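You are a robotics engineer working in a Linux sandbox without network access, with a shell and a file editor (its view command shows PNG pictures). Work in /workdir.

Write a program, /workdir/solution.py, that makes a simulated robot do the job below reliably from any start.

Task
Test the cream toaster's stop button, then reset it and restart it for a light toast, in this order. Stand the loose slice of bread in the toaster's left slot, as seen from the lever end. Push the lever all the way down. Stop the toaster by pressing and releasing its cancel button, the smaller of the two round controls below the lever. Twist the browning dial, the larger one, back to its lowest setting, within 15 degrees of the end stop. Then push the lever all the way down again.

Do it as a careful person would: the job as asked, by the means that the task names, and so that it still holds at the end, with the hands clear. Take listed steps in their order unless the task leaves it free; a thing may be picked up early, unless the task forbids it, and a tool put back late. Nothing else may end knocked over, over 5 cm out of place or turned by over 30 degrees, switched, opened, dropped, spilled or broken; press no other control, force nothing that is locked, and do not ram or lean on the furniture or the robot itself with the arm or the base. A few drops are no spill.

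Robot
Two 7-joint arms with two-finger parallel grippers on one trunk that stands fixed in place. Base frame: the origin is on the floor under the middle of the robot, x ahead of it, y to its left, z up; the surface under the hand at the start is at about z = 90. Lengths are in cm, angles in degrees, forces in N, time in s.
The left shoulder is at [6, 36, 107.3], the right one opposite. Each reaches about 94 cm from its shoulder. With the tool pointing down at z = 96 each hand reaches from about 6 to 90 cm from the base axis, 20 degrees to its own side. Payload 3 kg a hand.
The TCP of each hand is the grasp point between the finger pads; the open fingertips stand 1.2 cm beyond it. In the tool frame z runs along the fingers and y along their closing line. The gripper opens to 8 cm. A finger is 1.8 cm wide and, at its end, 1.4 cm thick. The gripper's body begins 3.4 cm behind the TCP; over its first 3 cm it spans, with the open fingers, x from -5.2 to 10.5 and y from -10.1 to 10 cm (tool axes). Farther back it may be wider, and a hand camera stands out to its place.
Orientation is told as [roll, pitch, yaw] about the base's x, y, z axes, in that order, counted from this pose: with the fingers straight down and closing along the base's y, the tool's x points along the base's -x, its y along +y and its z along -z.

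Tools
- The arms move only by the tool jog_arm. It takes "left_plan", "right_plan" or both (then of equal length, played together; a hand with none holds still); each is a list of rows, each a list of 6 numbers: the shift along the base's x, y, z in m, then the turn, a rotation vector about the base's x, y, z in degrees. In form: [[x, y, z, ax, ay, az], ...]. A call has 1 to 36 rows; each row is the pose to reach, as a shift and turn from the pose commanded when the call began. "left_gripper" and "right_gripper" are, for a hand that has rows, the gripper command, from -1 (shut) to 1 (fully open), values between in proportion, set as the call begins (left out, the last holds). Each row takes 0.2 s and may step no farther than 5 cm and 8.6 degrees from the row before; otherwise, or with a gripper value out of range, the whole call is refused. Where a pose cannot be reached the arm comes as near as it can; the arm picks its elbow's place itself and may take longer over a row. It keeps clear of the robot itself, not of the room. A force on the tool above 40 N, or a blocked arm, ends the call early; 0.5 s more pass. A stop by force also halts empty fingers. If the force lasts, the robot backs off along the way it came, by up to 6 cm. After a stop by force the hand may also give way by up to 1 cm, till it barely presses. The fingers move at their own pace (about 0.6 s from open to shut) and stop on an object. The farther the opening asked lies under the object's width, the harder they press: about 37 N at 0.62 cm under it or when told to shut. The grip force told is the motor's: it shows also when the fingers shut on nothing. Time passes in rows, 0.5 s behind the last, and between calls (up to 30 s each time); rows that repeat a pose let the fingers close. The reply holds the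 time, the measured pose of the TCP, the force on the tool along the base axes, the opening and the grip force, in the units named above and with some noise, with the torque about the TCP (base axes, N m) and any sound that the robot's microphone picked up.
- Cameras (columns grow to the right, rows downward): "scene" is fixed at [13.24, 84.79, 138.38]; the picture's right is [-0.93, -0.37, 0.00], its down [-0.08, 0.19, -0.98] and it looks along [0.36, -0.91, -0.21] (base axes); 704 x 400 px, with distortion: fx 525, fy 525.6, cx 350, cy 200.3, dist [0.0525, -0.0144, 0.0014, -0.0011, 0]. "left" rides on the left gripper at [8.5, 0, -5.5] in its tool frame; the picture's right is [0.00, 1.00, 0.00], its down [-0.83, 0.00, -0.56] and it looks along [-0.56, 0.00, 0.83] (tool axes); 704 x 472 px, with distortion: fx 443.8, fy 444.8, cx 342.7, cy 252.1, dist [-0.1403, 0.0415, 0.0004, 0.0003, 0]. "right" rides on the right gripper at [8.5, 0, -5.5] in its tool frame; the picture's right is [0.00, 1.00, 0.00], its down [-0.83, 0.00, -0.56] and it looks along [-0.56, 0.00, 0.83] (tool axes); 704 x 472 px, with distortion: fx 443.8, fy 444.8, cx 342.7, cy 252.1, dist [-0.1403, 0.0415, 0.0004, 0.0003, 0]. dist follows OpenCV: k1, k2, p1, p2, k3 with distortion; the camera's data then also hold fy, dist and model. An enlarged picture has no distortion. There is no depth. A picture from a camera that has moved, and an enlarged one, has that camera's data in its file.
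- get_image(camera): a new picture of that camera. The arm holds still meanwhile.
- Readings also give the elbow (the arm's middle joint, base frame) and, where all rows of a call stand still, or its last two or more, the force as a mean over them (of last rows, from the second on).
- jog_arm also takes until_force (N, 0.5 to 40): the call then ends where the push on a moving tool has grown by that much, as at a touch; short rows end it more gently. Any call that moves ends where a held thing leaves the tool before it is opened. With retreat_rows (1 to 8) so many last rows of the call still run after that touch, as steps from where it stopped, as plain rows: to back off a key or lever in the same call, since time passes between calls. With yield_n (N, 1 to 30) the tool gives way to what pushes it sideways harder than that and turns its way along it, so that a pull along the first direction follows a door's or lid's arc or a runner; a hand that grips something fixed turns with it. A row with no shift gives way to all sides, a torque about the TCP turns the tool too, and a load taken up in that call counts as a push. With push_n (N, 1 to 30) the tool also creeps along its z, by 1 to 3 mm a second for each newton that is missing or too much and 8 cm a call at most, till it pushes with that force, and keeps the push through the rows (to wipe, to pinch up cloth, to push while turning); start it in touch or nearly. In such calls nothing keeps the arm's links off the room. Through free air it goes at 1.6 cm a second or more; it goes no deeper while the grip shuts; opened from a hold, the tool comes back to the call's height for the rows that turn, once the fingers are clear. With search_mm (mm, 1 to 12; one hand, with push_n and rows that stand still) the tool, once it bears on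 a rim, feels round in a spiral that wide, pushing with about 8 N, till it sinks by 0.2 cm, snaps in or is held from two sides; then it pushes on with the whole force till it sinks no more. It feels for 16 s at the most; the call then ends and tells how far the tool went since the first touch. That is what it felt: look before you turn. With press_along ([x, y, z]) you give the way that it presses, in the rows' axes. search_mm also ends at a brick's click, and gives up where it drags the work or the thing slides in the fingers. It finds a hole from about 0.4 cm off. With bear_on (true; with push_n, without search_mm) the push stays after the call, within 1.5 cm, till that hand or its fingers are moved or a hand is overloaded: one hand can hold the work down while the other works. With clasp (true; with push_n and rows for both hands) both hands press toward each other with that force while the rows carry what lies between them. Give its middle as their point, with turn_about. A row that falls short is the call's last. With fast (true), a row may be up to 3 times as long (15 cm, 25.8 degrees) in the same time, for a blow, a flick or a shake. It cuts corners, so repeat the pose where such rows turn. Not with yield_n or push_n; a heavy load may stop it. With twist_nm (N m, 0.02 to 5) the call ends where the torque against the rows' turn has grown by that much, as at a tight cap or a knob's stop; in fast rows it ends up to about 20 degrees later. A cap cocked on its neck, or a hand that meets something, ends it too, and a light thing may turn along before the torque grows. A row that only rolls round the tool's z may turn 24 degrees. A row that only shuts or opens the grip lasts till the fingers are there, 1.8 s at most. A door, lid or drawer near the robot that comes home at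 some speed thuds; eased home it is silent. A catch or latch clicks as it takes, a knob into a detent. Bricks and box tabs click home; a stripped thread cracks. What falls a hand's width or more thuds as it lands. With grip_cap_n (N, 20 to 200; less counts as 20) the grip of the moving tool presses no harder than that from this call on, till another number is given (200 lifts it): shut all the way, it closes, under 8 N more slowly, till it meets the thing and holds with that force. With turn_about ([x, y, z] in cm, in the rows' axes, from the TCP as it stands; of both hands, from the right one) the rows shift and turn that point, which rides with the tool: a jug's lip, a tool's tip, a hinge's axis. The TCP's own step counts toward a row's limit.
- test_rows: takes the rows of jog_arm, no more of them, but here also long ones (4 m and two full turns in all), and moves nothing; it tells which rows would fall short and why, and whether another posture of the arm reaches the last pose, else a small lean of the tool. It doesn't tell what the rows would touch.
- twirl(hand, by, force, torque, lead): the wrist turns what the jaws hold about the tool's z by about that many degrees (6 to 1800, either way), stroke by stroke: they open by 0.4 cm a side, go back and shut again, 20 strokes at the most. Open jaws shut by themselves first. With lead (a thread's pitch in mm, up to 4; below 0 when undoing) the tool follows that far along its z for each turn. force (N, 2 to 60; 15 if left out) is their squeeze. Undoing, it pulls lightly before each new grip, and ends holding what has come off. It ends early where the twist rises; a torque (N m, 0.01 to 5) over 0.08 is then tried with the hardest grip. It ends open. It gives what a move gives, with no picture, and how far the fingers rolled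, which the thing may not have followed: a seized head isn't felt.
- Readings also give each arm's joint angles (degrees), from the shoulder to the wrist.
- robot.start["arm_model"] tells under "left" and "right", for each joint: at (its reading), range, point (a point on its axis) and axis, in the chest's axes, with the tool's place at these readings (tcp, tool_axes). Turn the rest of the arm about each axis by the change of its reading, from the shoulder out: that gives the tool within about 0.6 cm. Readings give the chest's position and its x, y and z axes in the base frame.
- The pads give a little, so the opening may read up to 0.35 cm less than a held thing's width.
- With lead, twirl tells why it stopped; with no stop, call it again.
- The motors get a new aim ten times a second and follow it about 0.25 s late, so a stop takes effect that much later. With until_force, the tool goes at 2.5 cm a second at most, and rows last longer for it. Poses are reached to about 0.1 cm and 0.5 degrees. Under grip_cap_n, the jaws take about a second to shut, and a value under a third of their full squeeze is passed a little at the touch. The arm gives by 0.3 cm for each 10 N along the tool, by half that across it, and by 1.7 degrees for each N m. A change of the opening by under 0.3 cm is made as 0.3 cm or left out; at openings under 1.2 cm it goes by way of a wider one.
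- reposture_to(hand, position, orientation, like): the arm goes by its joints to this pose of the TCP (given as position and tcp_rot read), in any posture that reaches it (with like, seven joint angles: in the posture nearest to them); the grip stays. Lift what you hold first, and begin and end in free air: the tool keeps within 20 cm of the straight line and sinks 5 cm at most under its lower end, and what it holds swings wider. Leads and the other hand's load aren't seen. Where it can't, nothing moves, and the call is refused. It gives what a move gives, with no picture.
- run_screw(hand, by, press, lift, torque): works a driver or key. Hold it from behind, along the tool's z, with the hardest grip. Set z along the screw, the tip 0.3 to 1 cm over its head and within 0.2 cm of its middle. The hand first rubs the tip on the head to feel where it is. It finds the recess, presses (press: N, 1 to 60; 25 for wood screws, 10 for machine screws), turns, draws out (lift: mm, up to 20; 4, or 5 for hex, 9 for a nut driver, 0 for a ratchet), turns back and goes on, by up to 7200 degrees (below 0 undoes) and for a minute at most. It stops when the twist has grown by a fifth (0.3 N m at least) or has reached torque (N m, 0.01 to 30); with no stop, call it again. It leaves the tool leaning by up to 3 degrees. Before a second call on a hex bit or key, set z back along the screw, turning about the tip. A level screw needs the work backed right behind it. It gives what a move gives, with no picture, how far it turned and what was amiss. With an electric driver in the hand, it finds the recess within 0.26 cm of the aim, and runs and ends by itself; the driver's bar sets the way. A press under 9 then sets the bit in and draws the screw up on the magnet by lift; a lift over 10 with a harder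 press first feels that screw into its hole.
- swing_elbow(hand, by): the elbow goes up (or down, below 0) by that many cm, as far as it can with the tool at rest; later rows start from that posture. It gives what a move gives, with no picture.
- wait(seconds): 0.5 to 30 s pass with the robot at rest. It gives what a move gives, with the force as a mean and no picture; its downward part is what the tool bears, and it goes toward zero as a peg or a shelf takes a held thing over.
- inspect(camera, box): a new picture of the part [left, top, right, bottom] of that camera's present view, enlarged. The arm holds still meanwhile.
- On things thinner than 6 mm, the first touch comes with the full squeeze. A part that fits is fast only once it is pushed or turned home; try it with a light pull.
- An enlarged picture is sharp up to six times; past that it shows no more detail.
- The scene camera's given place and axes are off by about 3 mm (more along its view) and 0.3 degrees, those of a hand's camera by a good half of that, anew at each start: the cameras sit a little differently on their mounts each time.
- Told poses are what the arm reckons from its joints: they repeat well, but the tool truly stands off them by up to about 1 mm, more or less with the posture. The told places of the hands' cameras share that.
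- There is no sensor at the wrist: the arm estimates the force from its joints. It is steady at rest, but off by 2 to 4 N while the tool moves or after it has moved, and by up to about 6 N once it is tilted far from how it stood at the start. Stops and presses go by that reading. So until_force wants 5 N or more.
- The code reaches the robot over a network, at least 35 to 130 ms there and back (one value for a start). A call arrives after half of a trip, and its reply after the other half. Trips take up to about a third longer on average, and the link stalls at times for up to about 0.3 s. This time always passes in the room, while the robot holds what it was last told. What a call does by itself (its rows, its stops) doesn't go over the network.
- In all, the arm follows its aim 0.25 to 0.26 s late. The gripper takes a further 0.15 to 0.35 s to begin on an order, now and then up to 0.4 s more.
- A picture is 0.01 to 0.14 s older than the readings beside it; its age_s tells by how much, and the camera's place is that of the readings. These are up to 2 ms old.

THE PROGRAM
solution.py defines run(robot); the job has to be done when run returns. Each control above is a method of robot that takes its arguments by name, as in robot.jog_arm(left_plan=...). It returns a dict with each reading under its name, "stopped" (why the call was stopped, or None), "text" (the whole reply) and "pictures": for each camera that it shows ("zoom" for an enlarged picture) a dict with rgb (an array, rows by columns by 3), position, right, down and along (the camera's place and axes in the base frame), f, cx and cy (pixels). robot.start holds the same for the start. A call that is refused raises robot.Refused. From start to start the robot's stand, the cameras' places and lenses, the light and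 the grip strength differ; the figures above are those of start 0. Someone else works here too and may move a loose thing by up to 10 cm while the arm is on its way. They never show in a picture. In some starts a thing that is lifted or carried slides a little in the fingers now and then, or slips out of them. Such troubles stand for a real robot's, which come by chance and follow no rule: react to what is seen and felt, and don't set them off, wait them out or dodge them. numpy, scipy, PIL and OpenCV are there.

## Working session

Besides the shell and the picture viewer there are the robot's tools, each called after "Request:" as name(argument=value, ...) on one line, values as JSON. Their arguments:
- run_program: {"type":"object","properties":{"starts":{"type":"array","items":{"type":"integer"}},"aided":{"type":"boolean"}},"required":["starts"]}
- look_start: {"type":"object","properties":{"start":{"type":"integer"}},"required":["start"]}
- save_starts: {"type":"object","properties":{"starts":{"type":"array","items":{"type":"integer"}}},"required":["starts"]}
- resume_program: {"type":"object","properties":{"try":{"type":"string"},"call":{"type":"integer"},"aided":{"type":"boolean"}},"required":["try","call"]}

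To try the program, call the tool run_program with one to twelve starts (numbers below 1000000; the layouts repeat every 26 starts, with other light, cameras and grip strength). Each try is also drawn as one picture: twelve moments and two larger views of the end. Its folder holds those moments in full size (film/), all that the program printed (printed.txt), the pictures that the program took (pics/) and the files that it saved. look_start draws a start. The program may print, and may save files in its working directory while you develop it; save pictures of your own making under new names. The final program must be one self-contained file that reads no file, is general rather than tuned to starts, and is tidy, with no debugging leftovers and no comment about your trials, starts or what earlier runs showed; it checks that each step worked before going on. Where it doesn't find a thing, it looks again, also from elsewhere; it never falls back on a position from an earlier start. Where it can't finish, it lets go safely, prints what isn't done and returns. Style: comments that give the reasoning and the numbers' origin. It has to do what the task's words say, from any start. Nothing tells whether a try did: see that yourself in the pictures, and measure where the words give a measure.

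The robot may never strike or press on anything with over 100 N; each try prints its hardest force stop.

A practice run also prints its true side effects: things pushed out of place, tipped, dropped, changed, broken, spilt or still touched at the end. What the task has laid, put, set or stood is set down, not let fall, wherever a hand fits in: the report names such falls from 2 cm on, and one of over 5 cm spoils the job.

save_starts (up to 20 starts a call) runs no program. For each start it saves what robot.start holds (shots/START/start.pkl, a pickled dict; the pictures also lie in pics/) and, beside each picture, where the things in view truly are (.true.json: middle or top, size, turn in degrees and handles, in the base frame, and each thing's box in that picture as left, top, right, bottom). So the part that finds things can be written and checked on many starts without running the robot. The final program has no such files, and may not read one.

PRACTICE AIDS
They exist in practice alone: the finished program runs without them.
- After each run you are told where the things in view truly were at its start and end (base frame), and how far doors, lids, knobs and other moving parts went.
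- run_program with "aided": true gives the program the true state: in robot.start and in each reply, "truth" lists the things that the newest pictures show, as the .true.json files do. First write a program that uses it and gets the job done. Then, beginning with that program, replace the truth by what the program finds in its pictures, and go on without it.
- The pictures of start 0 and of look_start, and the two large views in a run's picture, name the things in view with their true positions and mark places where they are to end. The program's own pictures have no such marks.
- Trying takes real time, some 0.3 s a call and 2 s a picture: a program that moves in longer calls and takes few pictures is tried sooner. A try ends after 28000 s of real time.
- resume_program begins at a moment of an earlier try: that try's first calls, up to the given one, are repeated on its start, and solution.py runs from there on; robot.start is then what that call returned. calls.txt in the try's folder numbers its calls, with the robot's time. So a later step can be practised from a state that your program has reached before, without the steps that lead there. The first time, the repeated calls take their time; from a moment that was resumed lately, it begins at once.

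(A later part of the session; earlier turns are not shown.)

```bash
cd /workdir; mkdir -p dev; cat > dev/summ.py <<'E'
import json,pickle,sys,glob,os
for s in range(40):
    if not os.path.exists(f'shots/{s}'): continue
    d=pickle.load(open(f'shots/{s}/start.pkl','rb'))
    th={}
    for c in ['scene','left','right']:
        for t in json.load(open(f'shots/{s}/pics/000_{c}.true.json'))['things']:
            th.setdefault(t['name'],t); 
            if 'box' in t: th[t['name']].setdefault('seen',[]).append(c[0])
    print('==',s,'L',d['left_position'],d['left_tcp_rot'],'R',d['right_position'],d['right_tcp_rot'],d['chest position'],'scene',d['pictures']['scene']['position'])
    for n,t in th.items():
        print('   ',n,{k:v for k,v in t.items() if k not in('name','box','moves')})
E
python3 dev/summ.py | head -120
```

```text
== 0 L [50.57, 10.07, 129.62] [0.2, 0.0, 0.0] R [42.6, -35.67, 132.9] [0.0, 0.0, -0.1] [0.0, 0.0, 107.3] scene [ 13.24  84.79 138.38]
    slice of bread {'centre': [52.9, -40.1, 91.7], 'corners': [[57.8, -44.6, 92.1], [56.8, -34.5, 92.0], [47.2, -36.2, 92.0], [48.0, -44.8, 92.0]], 'top_z': 92.9, 'seen': ['s', 'r']}
    toaster lever {'centre': [78.1, -15.0, 102.6], 'handles': [[66.2, -15.0, 106.3]], 'axis': [0.0, 0.0, -1.0], 'now': -0.0, 'shut_open': [0.0, 7.6], 'seen': ['s', 'l', 'r']}
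    toaster cancel button {'centre': [67.5, -12.0, 93.8], 'handles': [[67.3, -12.0, 93.8]], 'axis': [1.0, 0.0, 0.0], 'now': -0.0, 'shut_open': [0.0, 0.2], 'seen': ['s', 'l', 'r']}
    toaster browning dial {'centre': [67.1, -18.0, 93.8], 'handles': [[67.1, -18.0, 93.8]], 'axis': [1.0, 0.0, 0.0], 'pivot': [67.7, -18.0, 93.8], 'now': 100.0, 'shut_open': [0.0, 250.0], 'seen': ['s', 'l', 'r']}
    kernel cup {'centre': [51.4, 10.2, 93.0], 'size': [13.6, 6.8, 6.0], 'yaw': -120.0, 'tilt': 0, 'foot_top_z': [90.0, 96.0], 'seen': ['s', 'l', 'r']}
    pie plate {'centre': [53.0, -40.0, 91.2], 'size': [17.0, 16.2, 2.4], 'yaw': -90.0, 'tilt': 0, 'foot_top_z': [90.0, 92.4], 'seen': ['s', 'r']}
    popper hood {'centre': [84.6, 35.0, 117.5], 'handles': [[82.0, 35.0, 122.1]], 'axis': [0.0, 1.0, 0.0], 'pivot': [92.2, 35.0, 115.2], 'now': -0.0, 'shut_open': [0.0, 105.0], 'seen': ['s', 'l']}
    popcorn bowl {'centre': [63.0, 35.0, 95.0], 'size': [23.0, 23.0, 10.1], 'yaw': -90.0, 'tilt': 0, 'foot_top_z': [90.0, 100.1], 'seen': ['s', 'l']}
== 1 L [47.66, 9.12, 132.5] [0.0, 0.0, 0.0] R [54.54, -37.55, 124.32] [0.0, 0.0, 0.0] [-0.01, -0.01, 107.29] scene [  6.23 -66.23 131.88]
    slice of bread {'centre': [57.9, -30.0, 91.7], 'corners': [[62.8, -34.6, 92.1], [61.8, -24.5, 92.0], [52.3, -26.2, 92.0], [53.0, -34.8, 92.0]], 'top_z': 92.9, 'seen': ['s', 'l', 'r']}
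    toaster lever {'centre': [83.1, -5.0, 102.6], 'handles': [[71.2, -5.0, 106.3]], 'axis': [0.0, 0.0, -1.0], 'now': -0.0, 'shut_open': [0.0, 7.6], 'seen': ['s', 'l', 'r']}
    toaster cancel button {'centre': [72.5, -2.0, 93.8], 'handles': [[72.4, -2.0, 93.8]], 'axis': [1.0, 0.0, 0.0], 'now': -0.0, 'shut_open': [0.0, 0.2], 'seen': ['s', 'l', 'r']}
    toaster browning dial {'centre': [72.2, -8.0, 93.8], 'handles': [[72.1, -8.0, 93.8]], 'axis': [1.0, 0.0, 0.0], 'pivot': [72.8, -8.0, 93.8], 'now': 100.0, 'shut_open': [0.0, 250.0], 'seen': ['s', 'l', 'r']}
    pie plate {'centre': [58.0, -30.0, 91.2], 'size': [17.0, 16.2, 2.4], 'yaw': -90.0, 'tilt': 0, 'foot_top_z': [90.0, 92.4], 'seen': ['s', 'l', 'r']}
    kernel cup {'centre': [56.4, 20.2, 93.0], 'size': [13.6, 6.8, 6.0], 'yaw': -120.0, 'tilt': 0, 'foot_top_z': [90.0, 96.0], 'seen': ['s', 'l']}
    bag of bread {'centre': [87.7, -45.2, 96.3], 'size': [32.7, 12.0, 12.6], 'yaw': -80.0, 'tilt': 3, 'foot_top_z': [89.7, 102.9], 'seen': ['s', 'l', 'r']}
== 2 L [56.54, 16.61, 132.21] [0.0, 0.0, 0.0] R [53.93, -33.2, 125.63] [0.0, 0.0, 0.0] [0.01, 0.0, 107.29] scene [ 64.7  -86.65 144.09]
    slice of bread {'centre': [57.9, -35.1, 91.7], 'corners': [[62.8, -39.6, 92.1], [61.8, -29.5, 92.0], [52.2, -31.2, 92.0], [53.0, -39.8, 92.0]], 'top_z': 92.9, 'seen': ['s', 'r']}
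    toaster lever {'centre': [83.1, -10.0, 102.6], 'handles': [[71.2, -10.0, 106.3]], 'axis': [0.0, 0.0, -1.0], 'now': -0.0, 'shut_open': [0.0, 7.6], 'seen': ['s', 'l', 'r']}
    toaster cancel button {'centre': [72.5, -7.0, 93.8], 'handles': [[72.3, -7.0, 93.8]], 'axis': [1.0, 0.0, 0.0], 'now': -0.0, 'shut_open': [0.0, 0.2], 'seen': ['l', 'r']}
    toaster browning dial {'centre': [72.2, -13.0, 93.8], 'handles': [[72.1, -13.0, 93.8]], 'axis': [1.0, 0.0, 0.0], 'pivot': [72.7, -13.0, 93.8], 'now': 100.0, 'shut_open': [0.0, 250.0], 'seen': ['s', 'l', 'r']}
    pie plate {'centre': [58.0, -35.0, 91.2], 'size': [17.0, 16.2, 2.4], 'yaw': -90.0, 'tilt': 0, 'foot_top_z': [90.0, 92.4], 'seen': ['s', 'r']}
    kernel cup {'centre': [56.4, 15.2, 93.0], 'size': [13.6, 6.8, 6.0], 'yaw': -120.0, 'tilt': 0, 'foot_top_z': [90.0, 96.0], 'seen': ['s', 'l']}
    popper hood {'centre': [89.6, 40.0, 117.5], 'handles': [[87.0, 40.0, 122.1]], 'axis': [0.0, 1.0, 0.0], 'pivot': [97.2, 40.0, 115.2], 'now': -0.0, 'shut_open': [0.0, 105.0], 'seen': ['s', 'l']}
== 3 L [48.39, 4.21, 133.65] [0.0, 0.0, 0.0] R [48.79, -38.37, 127.58] [0.0, 0.0, -0.1] [0.0, -0.0, 107.3] scene [ 33.7   88.68 130.66]
    slice of bread {'centre': [52.9, -40.1, 91.7], 'corners': [[57.8, -44.6, 92.1], [56.8, -34.5, 92.0], [47.2, -36.2, 92.0], [48.0, -44.8, 92.0]], 'top_z': 92.9, 'seen': ['s', 'l', 'r']}
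    toaster lever {'centre': [78.1, -15.0, 102.6], 'handles': [[66.2, -15.0, 106.3]], 'axis': [0.0, 0.0, -1.0], 'now': -0.0, 'shut_open': [0.0, 7.6], 'seen': ['s', 'l', 'r']}
    toaster cancel button {'centre': [67.5, -12.0, 93.8], 'handles': [[67.3, -12.0, 93.8]], 'axis': [1.0, 0.0, 0.0], 'now': -0.0, 'shut_open': [0.0, 0.2], 'seen': ['s', 'l', 'r']}
    toaster browning dial {'centre': [67.1, -18.0, 93.8], 'handles': [[67.1, -18.0, 93.8]], 'axis': [1.0, 0.0, 0.0], 'pivot': [67.7, -18.0, 93.8], 'now': 100.0, 'shut_open': [0.0, 250.0], 'seen': ['s', 'l', 'r']}
    pie plate {'centre': [53.0, -40.0, 91.2], 'size': [17.0, 16.2, 2.4], 'yaw': -90.0, 'tilt': 0, 'foot_top_z': [90.0, 92.4], 'seen': ['s', 'l', 'r']}
    kernel cup {'centre': [51.4, 10.2, 93.0], 'size': [13.6, 6.8, 6.0], 'yaw': -120.0, 'tilt': 0, 'foot_top_z': [90.0, 96.0], 'seen': ['s', 'l']}
== 4 L [47.04, 12.0, 133.68] [0.0, 0.0, 0.0] R [43.74, -30.14, 124.98] [0.0, 0.0, 0.0] [0.0, 0.01, 107.31] scene [  3.03 -58.1  137.71]
    slice of bread {'centre': [57.9, -30.0, 91.7], 'corners': [[62.8, -34.6, 92.1], [61.8, -24.5, 92.0], [52.3, -26.2, 92.0], [53.0, -34.8, 92.0]], 'top_z': 92.9, 'seen': ['s', 'l', 'r']}
    toaster lever {'centre': [83.1, -5.0, 102.6], 'handles': [[71.2, -5.0, 106.3]], 'axis': [0.0, 0.0, -1.0], 'now': -0.0, 'shut_open': [0.0, 7.6], 'seen': ['s', 'l', 'r']}
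    toaster cancel button {'centre': [72.5, -2.0, 93.8], 'handles': [[72.4, -2.0, 93.8]], 'axis': [1.0, 0.0, 0.0], 'now': -0.0, 'shut_open': [0.0, 0.2], 'seen': ['s', 'l', 'r']}
    toaster browning dial {'centre': [72.2, -8.0, 93.8], 'handles': [[72.1, -8.0, 93.8]], 'axis': [1.0, 0.0, 0.0], 'pivot': [72.8, -8.0, 93.8], 'now': 100.0, 'shut_open': [0.0, 250.0], 'seen': ['s', 'l', 'r']}
    pie plate {'centre': [58.0, -30.0, 91.2], 'size': [17.0, 16.2, 2.4], 'yaw': -90.0, 'tilt': 0, 'foot_top_z': [90.0, 92.4], 'seen': ['s', 'l', 'r']}
    kernel cup {'centre': [56.4, 20.2, 93.0], 'size': [13.6, 6.8, 6.0], 'yaw': -120.0, 'tilt': 0, 'foot_top_z': [90.0, 96.0], 'seen': ['s', 'l']}
== 5 L [52.55, 10.72, 131.3] [0.0, 0.0, 0.0] R [52.88, -37.95, 132.37] [0.0, -0.2, 0.1] [0.02, 0.02, 107.29] scene [ 30.11  52.89 137.43]
    slice of bread {'centre': [57.9, -35.1, 91.7], 'corners': [[62.8, -39.6, 92.1], [61.8, -29.5, 92.0], [52.2, -31.2, 92.0], [53.0, -39.8, 92.0]], 'top_z': 92.9, 'seen': ['s', 'l', 'r']}
    toaster lever {'centre': [83.1, -10.0, 102.6], 'handles': [[71.2, -10.0, 106.3]], 'axis': [0.0, 0.0, -1.0], 'now': -0.0, 'shut_open': [0.0, 7.6], 'seen': ['s', 'l', 'r']}
    toaster cancel button {'centre': [72.5, -7.0, 93.8], 'handles': [[72.3, -7.0, 93.8]], 'axis': [1.0, 0.0, 0.0], 'now': -0.0, 'shut_open': [0.0, 0.2], 'seen': ['s', 'l', 'r']}
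    toaster browning dial {'centre': [72.2, -13.0, 93.8], 'handles': [[72.1, -13.0, 93.8]], 'axis': [1.0, 0.0, 0.0], 'pivot': [72.7, -13.0, 93.8], 'now': 100.0, 'shut_open': [0.0, 250.0], 'seen': ['s', 'l', 'r']}
    kernel cup {'centre': [56.4, 15.2, 93.0], 'size': [13.6, 6.8, 6.0], 'yaw': -120.0, 'tilt': 0, 'foot_top_z': [90.0, 96.0], 'seen': ['l']}
    pie plate {'centre': [58.0, -35.0, 91.2], 'size': [17.0, 16.2, 2.4], 'yaw': -90.0, 'tilt': 0, 'foot_top_z': [90.0, 92.4], 'seen': ['s', 'l', 'r']}
== 6 L [47.49, 9.82, 126.15] [0.0, 0.0, -0.1] R [51.78, -46.02, 129.92] [0.1, 0.0, -0.1] [0.02, -0.01, 107.3] scene [ 37.63  57.25 127.65]
    slice of bread {'centre': [52.9, -40.1, 91.7], 'corners': [[57.8, -44.6, 92.1], [56.8, -34.5, 92.0], [47.2, -36.2, 92.0], [48.0, -44.8, 92.0]], 'top_z': 92.9, 'seen': ['s', 'r']}
    toaster lever {'centre': [78.1, -15.0, 102.6], 'handles': [[66.2, -15.0, 106.3]], 'axis': [0.0, 0.0, -1.0], 'now': -0.0, 'shut_open': [0.0, 7.6], 'seen': ['s', 'l', 'r']}
    toaster cancel button {'centre': [67.5, -12.0, 93.8], 'handles': [[67.3, -12.0, 93.8]], 'axis': [1.0, 0.0, 0.0], 'now': -0.0, 'shut_open': [0.0, 0.2], 'seen': ['s', 'l', 'r']}
    toaster browning dial {'centre': [67.1, -18.0, 93.8], 'handles': [[67.1, -18.0, 93.8]], 'axis': [1.0, 0.0, 0.0], 'pivot': [67.7, -18.0, 93.8], 'now': 100.0, 'shut_open': [0.0, 250.0], 'seen': ['s', 'l', 'r']}
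    kernel cup {'centre': [51.4, 10.2, 93.0], 'size': [13.6, 6.8, 6.0], 'yaw': -120.0, 'tilt': 0, 'foot_top_z': [90.0, 96.0], 'seen': ['l']}
    pie plate {'centre': [53.0, -40.0, 91.2], 'size': [17.0, 16.2, 2.4], 'yaw': -90.0, 'tilt': 0, 'foot_top_z': [90.0, 92.4], 'seen': ['s', 'r']}
    popcorn bowl {'centre': [63.0, 35.0, 95.0], 'size': [23.0, 23.0, 10.1], 'yaw': -90.0, 'tilt': 0, 'foot_top_z': [90.0, 100.1], 'seen': ['l']}
== 7 L [47.48, 10.0, 132.78] [0.0, 0.0, 0.0] R [47.33, -30.29, 126.75] [0.0, 0.0, -0.1] [0.01, 0.02, 107.3] scene [ 34.83  59.25 129.73]
    slice of bread {'centre': [57.9, -30.1, 91.7], 'corners': [[62.8, -34.6, 92.1], [61.8, -24.5, 92.0], [52.2, -26.2, 92.0], [53.0, -34.8, 92.0]], 'top_z': 92.9, 'seen': ['s', 'l', 'r']}
    toaster lever {'centre': [83.1, -5.0, 102.6], 'handles': [[71.2, -5.0, 106.3]], 'axis': [0.0, 0.0, -1.0], 'now': -0.0, 'shut_open': [0.0, 7.6], 'seen': ['s', 'l', 'r']}
    toaster cancel button {'centre': [72.5, -2.0, 93.8], 'handles': [[72.4, -2.0, 93.8]], 'axis': [1.0, 0.0, 0.0], 'now': -0.0, 'shut_open': [0.0, 0.2], 'seen': ['s', 'l', 'r']}
    toaster browning dial {'centre': [72.2, -8.0, 93.8], 'handles': [[72.1, -8.0, 93.8]], 'axis': [1.0, 0.0, 0.0], 'pivot': [72.7, -8.0, 93.8], 'now': 100.0, 'shut_open': [0.0, 250.0], 'seen': ['s', 'l', 'r']}
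    pie plate {'centre': [58.0, -30.0, 91.2], 'size': [17.0, 16.2, 2.4], 'yaw': -90.0, 'tilt': 0, 'foot_top_z': [90.0, 92.4], 'seen': ['s', 'l', 'r']}
    kernel cup {'centre': [56.4, 20.2, 93.0], 'size': [13.6, 6.8, 6.0], 'yaw': -120.0, 'tilt': 0, 'foot_top_z': [90.0, 96.0], 'seen': ['l']}
== 8 L [58.5, 13.06, 127.02] [0.0, 0.0, 0.1] R [46.21, -37.81, 134.9] [0.0, -0.1, 0.0] [-0.01, -0.01, 107.31] scene [ 45.81 -90.15 135.38]
    slice of bread {'centre': [57.9, -35.1, 91.7], 'corners': [[62.8, -39.6, 92.1], [61.8, -29.5, 92.0], [52.2, -31.2, 92.0], [53.0, -39.8, 92.0]], 'top_z': 92.9, 'seen': ['s', 'r']}
    toaster lever {'centre': [83.1, -10.0, 102.6], 'handles': [[71.2, -10.0, 106.3]], 'axis': [0.0, 0.0, -1.0], 'now': -0.0, 'shut_open': [0.0, 7.6], 'seen': ['s', 'l', 'r']}
    toaster cancel button {'centre': [72.5, -7.0, 93.8], 'handles': [[72.3, -7.0, 93.8]], 'axis': [1.0, 0.0, 0.0], 'now': -0.0, 'shut_open': [0.0, 0.2], 'seen': ['l', 'r']}
    toaster browning dial {'centre': [72.2, -13.0, 93.8], 'handles': [[72.1, -13.0, 93.8]], 'axis': [1.0, 0.0, 0.0], 'pivot': [72.7, -13.0, 93.8], 'now': 100.0, 'shut_open': [0.0, 250.0], 'seen': ['s', 'l', 'r']}
    kernel cup {'centre': [56.4, 15.2, 93.0], 'size': [13.6, 6.8, 6.0], 'yaw': -120.0, 'tilt': 0, 'foot_top_z': [90.0, 96.0], 'seen': ['s', 'l']}
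    popper hood {'centre': [89.6, 40.0, 117.5], 'handles': [[87.0, 40.0, 122.1]], 'axis': [0.0, 1.0, 0.0], 'pivot': [97.2, 40.0, 115.2], 'now': -0.0, 'shut_open': [0.0, 105.0], 'seen': ['s', 'l']}
    popcorn bowl {'centre': [68.0, 40.0, 95.0], 'size': [23.0, 23.0, 10.1], 'yaw': -90.0, 'tilt': 0, 'foot_top_z': [90.0, 100.1], 'seen': ['s', 'l']}
== 9 L [47.47, 10.02, 127.5] [0.0, 0.0, 0.0] R [42.23, -40.33, 129.24] [0.0, 0.1, -0.1] [0.0, 0.0, 107.32] scene [ 40.17  91.78 143.24]
    slice of bread {'centre': [52.9, -40.0, 91.7], 'corners': [[57.8, -44.6, 92.1], [56.8, -34.5, 92.0], [47.3, -36.2, 92.0], [48.0, -44.8, 92.0]], 'top_z': 92.9, 'seen': ['s', 'r']}
    toaster lever {'centre': [78.1, -15.0, 102.6], 'handles': [[66.2, -15.0, 106.3]], 'axis': [0.0, 0.0, -1.0], 'now': -0.0, 'shut_open': [0.0, 7.6], 'seen': ['s', 'l', 'r']}
    toaster cancel button {'centre': [67.5, -12.0, 93.8], 'handles': [[67.4, -12.0, 93.8]], 'axis': [1.0, 0.0, 0.0], 'now': -0.0, 'shut_open': [0.0, 0.2], 'seen': ['l', 'r']}
    toaster browning dial {'centre': [67.2, -18.0, 93.8], 'handles': [[67.1, -18.0, 93.8]], 'axis': [1.0, 0.0, 0.0], 'pivot': [67.8, -18.0, 93.8], 'now': 100.0, 'shut_open': [0.0, 250.0], 'seen': ['s', 'l', 'r']}
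    kernel cup {'centre': [51.4, 10.2, 93.0], 'size': [13.6, 6.8, 6.0], 'yaw': -120.0, 'tilt': 0, 'foot_top_z': [90.0, 96.0], 'seen': ['s', 'l']}
    pie plate {'centre': [53.0, -40.0, 91.2], 'size': [17.0, 16.2, 2.4], 'yaw': -90.0, 'tilt': 0, 'foot_top_z': [90.0, 92.4], 'seen': ['s', 'r']}
    popcorn bowl {'centre': [63.0, 35.0, 95.0], 'size': [23.0, 23.0, 10.1], 'yaw': -90.0, 'tilt': 0, 'foot_top_z': [90.0, 100.1], 'seen': ['s', 'l']}
== 10 L [46.45, 14.0, 132.34] [0.0, 0.0, -0.1] R [50.86, -30.46, 124.45] [0.0, 0.0, 0.0] [0.01, 0.01, 107.31] scene [ 40.2  -80.12 146.53]
    slice of bread {'centre': [57.9, -30.0, 91.7], 'corners': [[62.8, -34.6, 92.1], [61.8, -24.5, 92.0], [52.3, -26.2, 92.0], [53.0, -34.8, 92.0]], 'top_z': 92.9, 'seen': ['s', 'l', 'r']}
    toaster lever {'centre': [83.1, -5.0, 102.6], 'handles': [[71.2, -5.0, 106.3]], 'axis': [0.0, 0.0, -1.0], 'now': -0.0, 'shut_open': [0.0, 7.6], 'seen': ['s', 'l', 'r']}
    toaster cancel button {'centre': [72.5, -2.0, 93.8], 'handles': [[72.4, -2.0, 93.8]], 'axis': [1.0, 0.0, 0.0], 'now': -0.0, 'shut_open': [0.0, 0.2], 'seen': ['l', 'r']}
    toaster browning dial {'centre': [72.2, -8.0, 93.8], 'handles': [[72.1, -8.0, 93.8]], 'axis': [1.0, 0.0, 0.0], 'pivot': [72.8, -8.0, 93.8], 'now': 100.0, 'shut_open': [0.0, 250.0], 'seen': ['s', 'l', 'r']}
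    pie plate {'centre': [58.0, -30.0, 91.2], 'size': [17.0, 16.2, 2.4], 'yaw': -90.0, 'tilt': 0, 'foot_top_z': [90.0, 92.4], 'seen': ['s', 'l', 'r']}
    kernel cup {'centre': [56.4, 20.2, 93.0], 'size': [13.6, 6.8, 6.0], 'yaw': -120.0, 'tilt': 0, 'foot_top_z': [90.0, 96.0], 'seen': ['s', 'l']}
== 11 L [47.96, 7.27, 131.09] [0.0, 0.0, 0.0] R [53.52, -37.06, 124.49] [0.0, 0.0, 0.0] [0.01, 0.0, 107.32] scene [ 78.93  59.26 128.77]
    slice of bread {'centre': [57.9, -35.0, 91.7], 'corners': [[62.8, -39.6, 92.1], [61.8, -29.5, 92.0], [52.3, -31.2, 92.0], [53.0, -39.8, 92.0]], 'top_z': 92.9, 'seen': ['s', 'l', 'r']}
    toaster lever {'centre': [83.1, -10.0, 102.6], 'handles': [[71.2, -10.0, 106.3]], 'axis': [0.0, 0.0, -1.0], 'now': -0.0, 'shut_open': [0.0, 7.6], 'seen': ['s', 'l', 'r']}
    toaster cancel button {'centre': [72.5, -7.0, 93.8], 'handles': [[72.4, -7.0, 93.8]], 'axis': [1.0, 0.0, 0.0], 'now': -0.0, 'shut_open': [0.0, 0.2], 'seen': ['s', 'l', 'r']}
    toaster browning dial {'centre': [72.2, -13.0, 93.8], 'handles': [[72.1, -13.0, 93.8]], 'axis': [1.0, 0.0, 0.0], 'pivot': [72.8, -13.0, 93.8], 'now': 100.0, 'shut_open': [0.0, 250.0], 'seen': ['s', 'l', 'r']}
    pie plate {'centre': [58.0, -35.0, 91.2], 'size': [17.0, 16.2, 2.4], 'yaw': -90.0, 'tilt': 0, 'foot_top_z': [90.0, 92.4], 'seen': ['s', 'l', 'r']}
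    kernel cup {'centre': [56.4, 15.2, 93.0], 'size': [13.6, 6.8, 6.0], 'yaw': -120.0, 'tilt': 0, 'foot_top_z': [90.0, 96.0], 'seen': ['s', 'l']}
== 12 L [50.5, 15.09, 128.52] [0.0, 0.0, 0.0] R [47.5, -26.68, 129.69] [0.0, 0.0, 0.0] [-0.0, -0.0, 107.29] scene [ 38.25  63.32 132.61]
    slice of bread {'centre': [57.9, -30.0, 91.7], 'corners': [[62.8, -34.6, 92.1], [61.8, -24.5, 92.0], [52.3, -26.2, 92.0], [53.0, -34.8, 92.0]], 'top_z': 92.9, 'seen': ['s', 'l', 'r']}
    toaster lever {'centre': [83.1, -5.0, 102.6], 'handles': [[71.2, -5.0, 106.3]], 'axis': [0.0, 0.0, -1.0], 'now': -0.0, 'shut_open': [0.0, 7.6], 'seen': ['s', 'l', 'r']}
    toaster cancel button {'centre': [72.5, -2.0, 93.8], 'handles': [[72.4, -2.0, 93.8]], 'axis': [1.0, 0.0, 0.0], 'now': -0.0, 'shut_open': [0.0, 0.2], 'seen': ['s', 'l', 'r']}
    toaster browning dial {'centre': [72.2, -8.0, 93.8], 'handles': [[72.1, -8.0, 93.8]], 'axis': [1.0, 0.0, 0.0], 'pivot': [72.8, -8.0, 93.8], 'now': 100.0, 'shut_open': [0.0, 250.0], 'seen': ['s', 'l', 'r']}
    kernel cup {'centre': [56.4, 20.2, 93.0], 'size': [13.6, 6.8, 6.0], 'yaw': -120.0, 'tilt': 0, 'foot_top_z': [90.0, 96.0], 'seen': ['l']}
    pie plate {'centre': [58.0, -30.0, 91.2], 'size': [17.0, 16.2, 2.4], 'yaw': -90.0, 'tilt': 0, 'foot_top_z': [90.0, 92.4], 'seen': ['s', 'l', 'r']}
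== 13 L [47.41, 10.32, 125.63] [0.0, 0.0, 0.0] R [56.65, -32.64, 126.48] [0.0, -0.1, 0.0] [0.0, 0.0, 107.3] scene [ 70.2  -91.27 133.85]
    slice of bread {'centre': [57.9, -35.0, 91.7], 'corners': [[62.8, -39.6, 92.1], [61.8, -29.5, 92.0], [52.3, -31.2, 92.0], [53.0, -39.8, 92.0]], 'top_z': 92.9, 'seen': ['s', 'l', 'r']}
    toaster lever {'centre': [83.1, -10.0, 102.6], 'handles': [[71.2, -10.0, 106.3]], 'axis': [0.0, 0.0, -1.0], 'now': -0.0, 'shut_open': [0.0, 7.6], 'seen': ['s', 'r']}
    toaster cancel button {'centre': [72.5, -7.0, 93.8], 'handles': [[72.4, -7.0, 93.8]], 'axis': [1.0, 0.0, 0.0], 'now': -0.0, 'shut_open': [0.0, 0.2], 'seen': ['l', 'r']}
    toaster browning dial {'centre': [72.2, -13.0, 93.8], 'handles': [[72.1, -13.0, 93.8]], 'axis': [1.0, 0.0, 0.0], 'pivot': [72.8, -13.0, 93.8], 'now': 100.0, 'shut_open': [0.0, 250.0], 'seen': ['s', 'l', 'r']}
    kernel cup {'centre': [56.4, 15.2, 93.0], 'size': [13.6, 6.8, 6.0], 'yaw': -120.0, 'tilt': 0, 'foot_top_z': [90.0, 96.0], 'seen': ['s', 'l']}
    pie plate {'centre': [58.0, -35.0, 91.2], 'size': [17.0, 16.2, 2.4], 'yaw': -90.0, 'tilt': 0, 'foot_top_z': [90.0, 92.4], 'seen': ['s', 'l', 'r']}
== 14 L [47.75, 8.75, 129.55] [0.0, 0.0, 0.0] R [45.26, -27.78, 130.12] [0.0, 0.0, -0.1] [-0.01, -0.01, 107.3] scene [ 33.99 -84.33 133.  ]
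    slice of bread {'centre': [57.9, -30.1, 91.7], 'corners': [[62.8, -34.6, 92.1], [61.8, -24.5, 92.0], [52.2, -26.2, 92.0], [53.0, -34.8, 92.0]], 'top_z': 92.9, 'seen': ['s', 'l', 'r']}
    toaster lever {'centre': [83.1, -5.0, 102.6], 'handles': [[71.2, -5.0, 106.3]], 'axis': [0.0, 0.0, -1.0], 'now': -0.0, 'shut_open': [0.0, 7.6], 'seen': ['s', 'l', 'r']}
    toaster cancel button {'centre': [72.5, -2.0, 93.8], 'handles': [[72.4, -2.0, 93.8]], 'axis': [1.0, 0.0, 0.0], 'now': -0.0, 'shut_open': [0.0, 0.2], 'seen': ['s', 'l', 'r']}
    toaster browning dial {'centre': [72.2, -8.0, 93.8], 'handles': [[72.1, -8.0, 93.8]], 'axis': [1.0, 0.0, 0.0], 'pivot': [72.7, -8.0, 93.8], 'now': 100.0, 'shut_open': [0.0, 250.0], 'seen': ['s', 'l', 'r']}
    kernel cup {'centre': [56.4, 20.2, 93.0], 'size': [13.6, 6.8, 6.0], 'yaw': -120.0, 'tilt': 0, 'foot_top_z': [90.0, 96.0], 'seen': ['s', 'l']}
    pie plate {'centre': [58.0, -30.0, 91.2], 'size': [17.0, 16.2, 2.4], 'yaw': -90.0, 'tilt': 0, 'foot_top_z': [90.0, 92.4], 'seen': ['s', 'l', 'r']}
== 15 L [52.51, 11.0, 130.26] [0.0, 0.1, -0.1] R [44.66, -29.75, 131.84] [0.0, 0.0, 0.0] [0.01, 0.01, 107.3] scene [  7.44 -68.47 128.3 ]
    slice of bread {'centre': [57.9, -35.1, 91.7], 'corners': [[62.8, -39.6, 92.1], [61.8, -29.5, 92.0], [52.2, -31.2, 92.0], [53.0, -39.8, 92.0]], 'top_z': 92.9, 'seen': ['s', 'l', 'r']}
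    toaster lever {'centre': [83.1, -10.0, 102.6], 'handles': [[71.2, -10.0, 106.3]], 'axis': [0.0, 0.0, -1.0], 'now': -0.0, 'shut_open': [0.0, 7.6], 'seen': ['s', 'l', 'r']}
    toaster cancel button {'centre': [72.5, -7.0, 93.8], 'handles': [[72.3, -7.0, 93.8]], 'axis': [1.0, 0.0, 0.0], 'now': -0.0, 'shut_open': [0.0, 0.2], 'seen': ['s', 'l', 'r']}
    toaster browning dial {'centre': [72.2, -13.0, 93.8], 'handles': [[72.1, -13.0, 93.8]], 'axis': [1.0, 0.0, 0.0], 'pivot': [72.7, -13.0, 93.8], 'now': 100.0, 'shut_open': [0.0, 250.0], 'seen': ['s', 'l', 'r']}
    kernel cup {'centre': [56.4, 15.2, 93.0], 'size': [13.6, 6.8, 6.0], 'yaw': -120.0, 'tilt': 0, 'foot_top_z': [90.0, 96.0], 'seen': ['s', 'l', 'r']}
    pie plate {'centre': [58.0, -35.0, 91.2], 'size': [17.0, 16.2, 2.4], 'yaw': -90.0, 'tilt': 0, 'foot_top_z': [90.0, 92.4], 'seen': ['s', 'l', 'r']}
== 16 L [46.06, 15.29, 128.91] [0.0, 0.0, 0.0] R [48.04, -34.62, 132.97] [0.0, 0.0, 0.0] [-0.01, 0.01, 107.29] scene [ 63.66  66.82 136.02]Traceback (most recent call last):
  File "/workdir/dev/summ.py", line 12, in <module>
    print('   ',n,{k:v for k,v in t.items() if k not in('name','box','moves')})
    ~~~~~^^^^^^^^^^^^^^^^^^^^^^^^^^^^^^^^^^^^^^^^^^^^^^^^^^^^^^^^^^^^^^^^^^^^^^
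BrokenPipeError: [Errno 32] Broken pipe
```

```bash
cd /workdir; cat > dev/summ2.py <<'E'
import json,pickle,sys,glob,os
names=set()
for s in range(40):
    d=pickle.load(open(f'shots/{s}/start.pkl','rb'))
    th={}
    for c in ['scene','left','right']:
        for t in json.load(open(f'shots/{s}/pics/000_{c}.true.json'))['things']:
            th.setdefault(t['name'],t); names.add(t['name'])
    print(s,'L',d['left_position'],'R',d['right_position'],'br',th['slice of bread']['centre'],'lev',th['toaster lever']['handles'][0],'dial',th['toaster browning dial']['now'], 'f',d['pictures']['right']['f'],d['pictures']['right']['dist'][:2])
print(names)
E
python3 dev/summ2.py
cat > dev/mont.py <<'E'
import sys,cv2,numpy as np
def mont(files,cols,out,scale=1.0):
    ims=[cv2.imread(f) for f in files]
    h=max(i.shape[0] for i in ims); w=max(i.shape[1] for i in ims)
    rows=(len(ims)+cols-1)//cols
    M=np.zeros((rows*h,cols*w,3),np.uint8)
    for k,i in enumerate(ims):
        M[k//cols*h:k//cols*h+i.shape[0],k%cols*w:k%cols*w+i.shape[1]]=i
    if scale!=1: M=cv2.resize(M,None,fx=scale,fy=scale,interpolation=cv2.INTER_AREA)
    cv2.imwrite(out,M)
if __name__=='__main__':
    mont(sys.argv[4:],int(sys.argv[2]),sys.argv[1],float(sys.argv[3]))
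E
python3 dev/mont.py dev/m1.png 4 0.6 $(for i in $(seq 0 15); do echo shots/$i/pics/000_right.png; done)
python3 dev/mont.py dev/m2.png 4 0.6 $(for i in $(seq 0 15); do echo shots/$i/pics/000_scene.png; done)
```

```text
0 L [50.57, 10.07, 129.62] R [42.6, -35.67, 132.9] br [52.9, -40.1, 91.7] lev [66.2, -15.0, 106.3] dial 100.0 f 443.8 [-0.1403  0.0415]
1 L [47.66, 9.12, 132.5] R [54.54, -37.55, 124.32] br [57.9, -30.0, 91.7] lev [71.2, -5.0, 106.3] dial 100.0 f 443.8 [-0.1403  0.0415]
2 L [56.54, 16.61, 132.21] R [53.93, -33.2, 125.63] br [57.9, -35.1, 91.7] lev [71.2, -10.0, 106.3] dial 100.0 f 443.8 [-0.1403  0.0415]
3 L [48.39, 4.21, 133.65] R [48.79, -38.37, 127.58] br [52.9, -40.1, 91.7] lev [66.2, -15.0, 106.3] dial 100.0 f 443.8 [-0.1403  0.0415]
4 L [47.04, 12.0, 133.68] R [43.74, -30.14, 124.98] br [57.9, -30.0, 91.7] lev [71.2, -5.0, 106.3] dial 100.0 f 443.8 [-0.1403  0.0415]
5 L [52.55, 10.72, 131.3] R [52.88, -37.95, 132.37] br [57.9, -35.1, 91.7] lev [71.2, -10.0, 106.3] dial 100.0 f 443.8 [-0.1403  0.0415]
6 L [47.49, 9.82, 126.15] R [51.78, -46.02, 129.92] br [52.9, -40.1, 91.7] lev [66.2, -15.0, 106.3] dial 100.0 f 443.8 [-0.1403  0.0415]
7 L [47.48, 10.0, 132.78] R [47.33, -30.29, 126.75] br [57.9, -30.1, 91.7] lev [71.2, -5.0, 106.3] dial 100.0 f 443.8 [-0.1403  0.0415]
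8 L [58.5, 13.06, 127.02] R [46.21, -37.81, 134.9] br [57.9, -35.1, 91.7] lev [71.2, -10.0, 106.3] dial 100.0 f 443.8 [-0.1403  0.0415]
9 L [47.47, 10.02, 127.5] R [42.23, -40.33, 129.24] br [52.9, -40.0, 91.7] lev [66.2, -15.0, 106.3] dial 100.0 f 443.8 [-0.1403  0.0415]
10 L [46.45, 14.0, 132.34] R [50.86, -30.46, 124.45] br [57.9, -30.0, 91.7] lev [71.2, -5.0, 106.3] dial 100.0 f 443.8 [-0.1403  0.0415]
11 L [47.96, 7.27, 131.09] R [53.52, -37.06, 124.49] br [57.9, -35.0, 91.7] lev [71.2, -10.0, 106.3] dial 100.0 f 443.8 [-0.1403  0.0415]
12 L [50.5, 15.09, 128.52] R [47.5, -26.68, 129.69] br [57.9, -30.0, 91.7] lev [71.2, -5.0, 106.3] dial 100.0 f 443.8 [-0.1403  0.0415]
13 L [47.41, 10.32, 125.63] R [56.65, -32.64, 126.48] br [57.9, -35.0, 91.7] lev [71.2, -10.0, 106.3] dial 100.0 f 443.8 [-0.1403  0.0415]
14 L [47.75, 8.75, 129.55] R [45.26, -27.78, 130.12] br [57.9, -30.1, 91.7] lev [71.2, -5.0, 106.3] dial 100.0 f 443.8 [-0.1403  0.0415]
15 L [52.51, 11.0, 130.26] R [44.66, -29.75, 131.84] br [57.9, -35.1, 91.7] lev [71.2, -10.0, 106.3] dial 100.0 f 443.8 [-0.1403  0.0415]
16 L [46.06, 15.29, 128.91] R [48.04, -34.62, 132.97] br [57.9, -30.1, 91.7] lev [71.2, -5.0, 106.3] dial 100.0 f 443.8 [-0.1403  0.0415]
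17 L [47.15, 11.61, 131.62] R [46.4, -27.82, 125.03] br [57.9, -35.1, 91.7] lev [71.2, -10.0, 106.3] dial 100.0 f 443.8 [-0.1403  0.0415]
18 L [45.3, 17.25, 132.55] R [49.77, -24.13, 125.99] br [57.9, -30.1, 91.7] lev [71.2, -5.0, 106.3] dial 100.0 f 443.8 [-0.1403  0.0415]
19 L [59.02, 18.07, 127.85] R [45.94, -28.09, 127.9] br [57.9, -35.0, 91.7] lev [71.2, -10.0, 106.3] dial 100.0 f 443.8 [-0.1403  0.0415]
20 L [55.64, 6.14, 125.24] R [52.53, -36.53, 133.47] br [57.9, -35.1, 91.7] lev [71.2, -10.0, 106.3] dial 100.0 f 443.8 [-0.1403  0.0415]
21 L [46.52, 13.83, 133.54] R [51.32, -41.41, 125.87] br [57.9, -35.1, 91.7] lev [71.2, -10.0, 106.3] dial 100.0 f 443.8 [-0.1403  0.0415]
22 L [47.73, 8.76, 134.62] R [51.09, -31.85, 125.63] br [57.9, -35.0, 91.7] lev [71.2, -10.0, 106.3] dial 100.0 f 443.8 [-0.1403  0.0415]
23 L [52.91, 15.75, 132.46] R [46.26, -27.09, 133.92] br [57.9, -35.1, 91.7] lev [71.2, -10.0, 106.3] dial 100.0 f 443.8 [-0.1403  0.0415]
24 L [53.91, 15.05, 125.88] R [53.58, -35.38, 130.57] br [57.9, -35.1, 91.7] lev [71.2, -10.0, 106.3] dial 100.0 f 443.8 [-0.1403  0.0415]
25 L [47.84, 7.97, 131.12] R [50.53, -35.0, 133.12] br [57.9, -35.1, 91.7] lev [71.2, -10.0, 106.3] dial 100.0 f 443.8 [-0.1403  0.0415]
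26 L [52.63, 10.92, 130.93] R [40.14, -36.26, 127.34] br [52.9, -40.1, 91.7] lev [66.2, -15.0, 106.3] dial 100.0 f 443.8 [-0.1403  0.0415]
27 L [61.48, 17.53, 126.81] R [45.7, -30.18, 133.67] br [57.9, -30.0, 91.7] lev [71.2, -5.0, 106.3] dial 100.0 f 443.8 [-0.1403  0.0415]
28 L [46.51, 13.8, 130.81] R [44.83, -27.88, 124.43] br [57.9, -35.1, 91.7] lev [71.2, -10.0, 106.3] dial 100.0 f 443.8 [-0.1403  0.0415]
29 L [47.54, 9.61, 128.99] R [39.58, -34.36, 129.85] br [52.9, -40.1, 91.7] lev [66.2, -15.0, 106.3] dial 100.0 f 443.8 [-0.1403  0.0415]
30 L [46.7, 13.07, 132.78] R [47.32, -22.67, 133.18] br [57.9, -30.0, 91.7] lev [71.2, -5.0, 106.3] dial 100.0 f 443.8 [-0.1403  0.0415]
31 L [61.95, 18.85, 127.61] R [45.76, -34.09, 134.63] br [57.9, -35.0, 91.7] lev [71.2, -10.0, 106.3] dial 100.0 f 443.8 [-0.1403  0.0415]
32 L [55.95, 0.93, 126.44] R [44.77, -35.64, 129.27] br [52.9, -40.1, 91.7] lev [66.2, -15.0, 106.3] dial 100.0 f 443.8 [-0.1403  0.0415]
33 L [47.79, 8.29, 125.01] R [59.66, -34.5, 126.62] br [57.9, -30.0, 91.7] lev [71.2, -5.0, 106.3] dial 100.0 f 443.8 [-0.1403  0.0415]
34 L [49.88, 14.88, 127.0] R [55.2, -39.47, 133.23] br [57.9, -35.0, 91.7] lev [71.2, -10.0, 106.3] dial 100.0 f 443.8 [-0.1403  0.0415]
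35 L [48.12, 6.21, 127.99] R [55.62, -41.28, 128.87] br [52.9, -40.0, 91.7] lev [66.2, -15.0, 106.3] dial 100.0 f 443.8 [-0.1403  0.0415]
36 L [54.65, 15.65, 128.46] R [50.02, -28.25, 131.61] br [57.9, -30.0, 91.7] lev [71.2, -5.0, 106.3] dial 100.0 f 443.8 [-0.1403  0.0415]
37 L [47.69, 8.95, 126.18] R [50.27, -40.09, 132.5] br [57.9, -35.1, 91.7] lev [71.2, -10.0, 106.3] dial 100.0 f 443.8 [-0.1403  0.0415]
38 L [63.1, 20.26, 124.68] R [50.46, -28.71, 131.22] br [57.9, -30.0, 91.7] lev [71.2, -5.0, 106.3] dial 100.0 f 443.8 [-0.1403  0.0415]
39 L [47.98, 7.01, 128.56] R [44.76, -37.48, 131.24] br [57.9, -35.0, 91.7] lev [71.2, -10.0, 106.3] dial 100.0 f 443.8 [-0.1403  0.0415]
{'toaster', 'bag of bread', 'slice of bread', 'popper hood', 'corn popper', 'kernel cup', 'toaster cancel button', 'toaster lever', 'popcorn bowl', 'toaster browning dial', 'pie plate', 'popper switch'}
```

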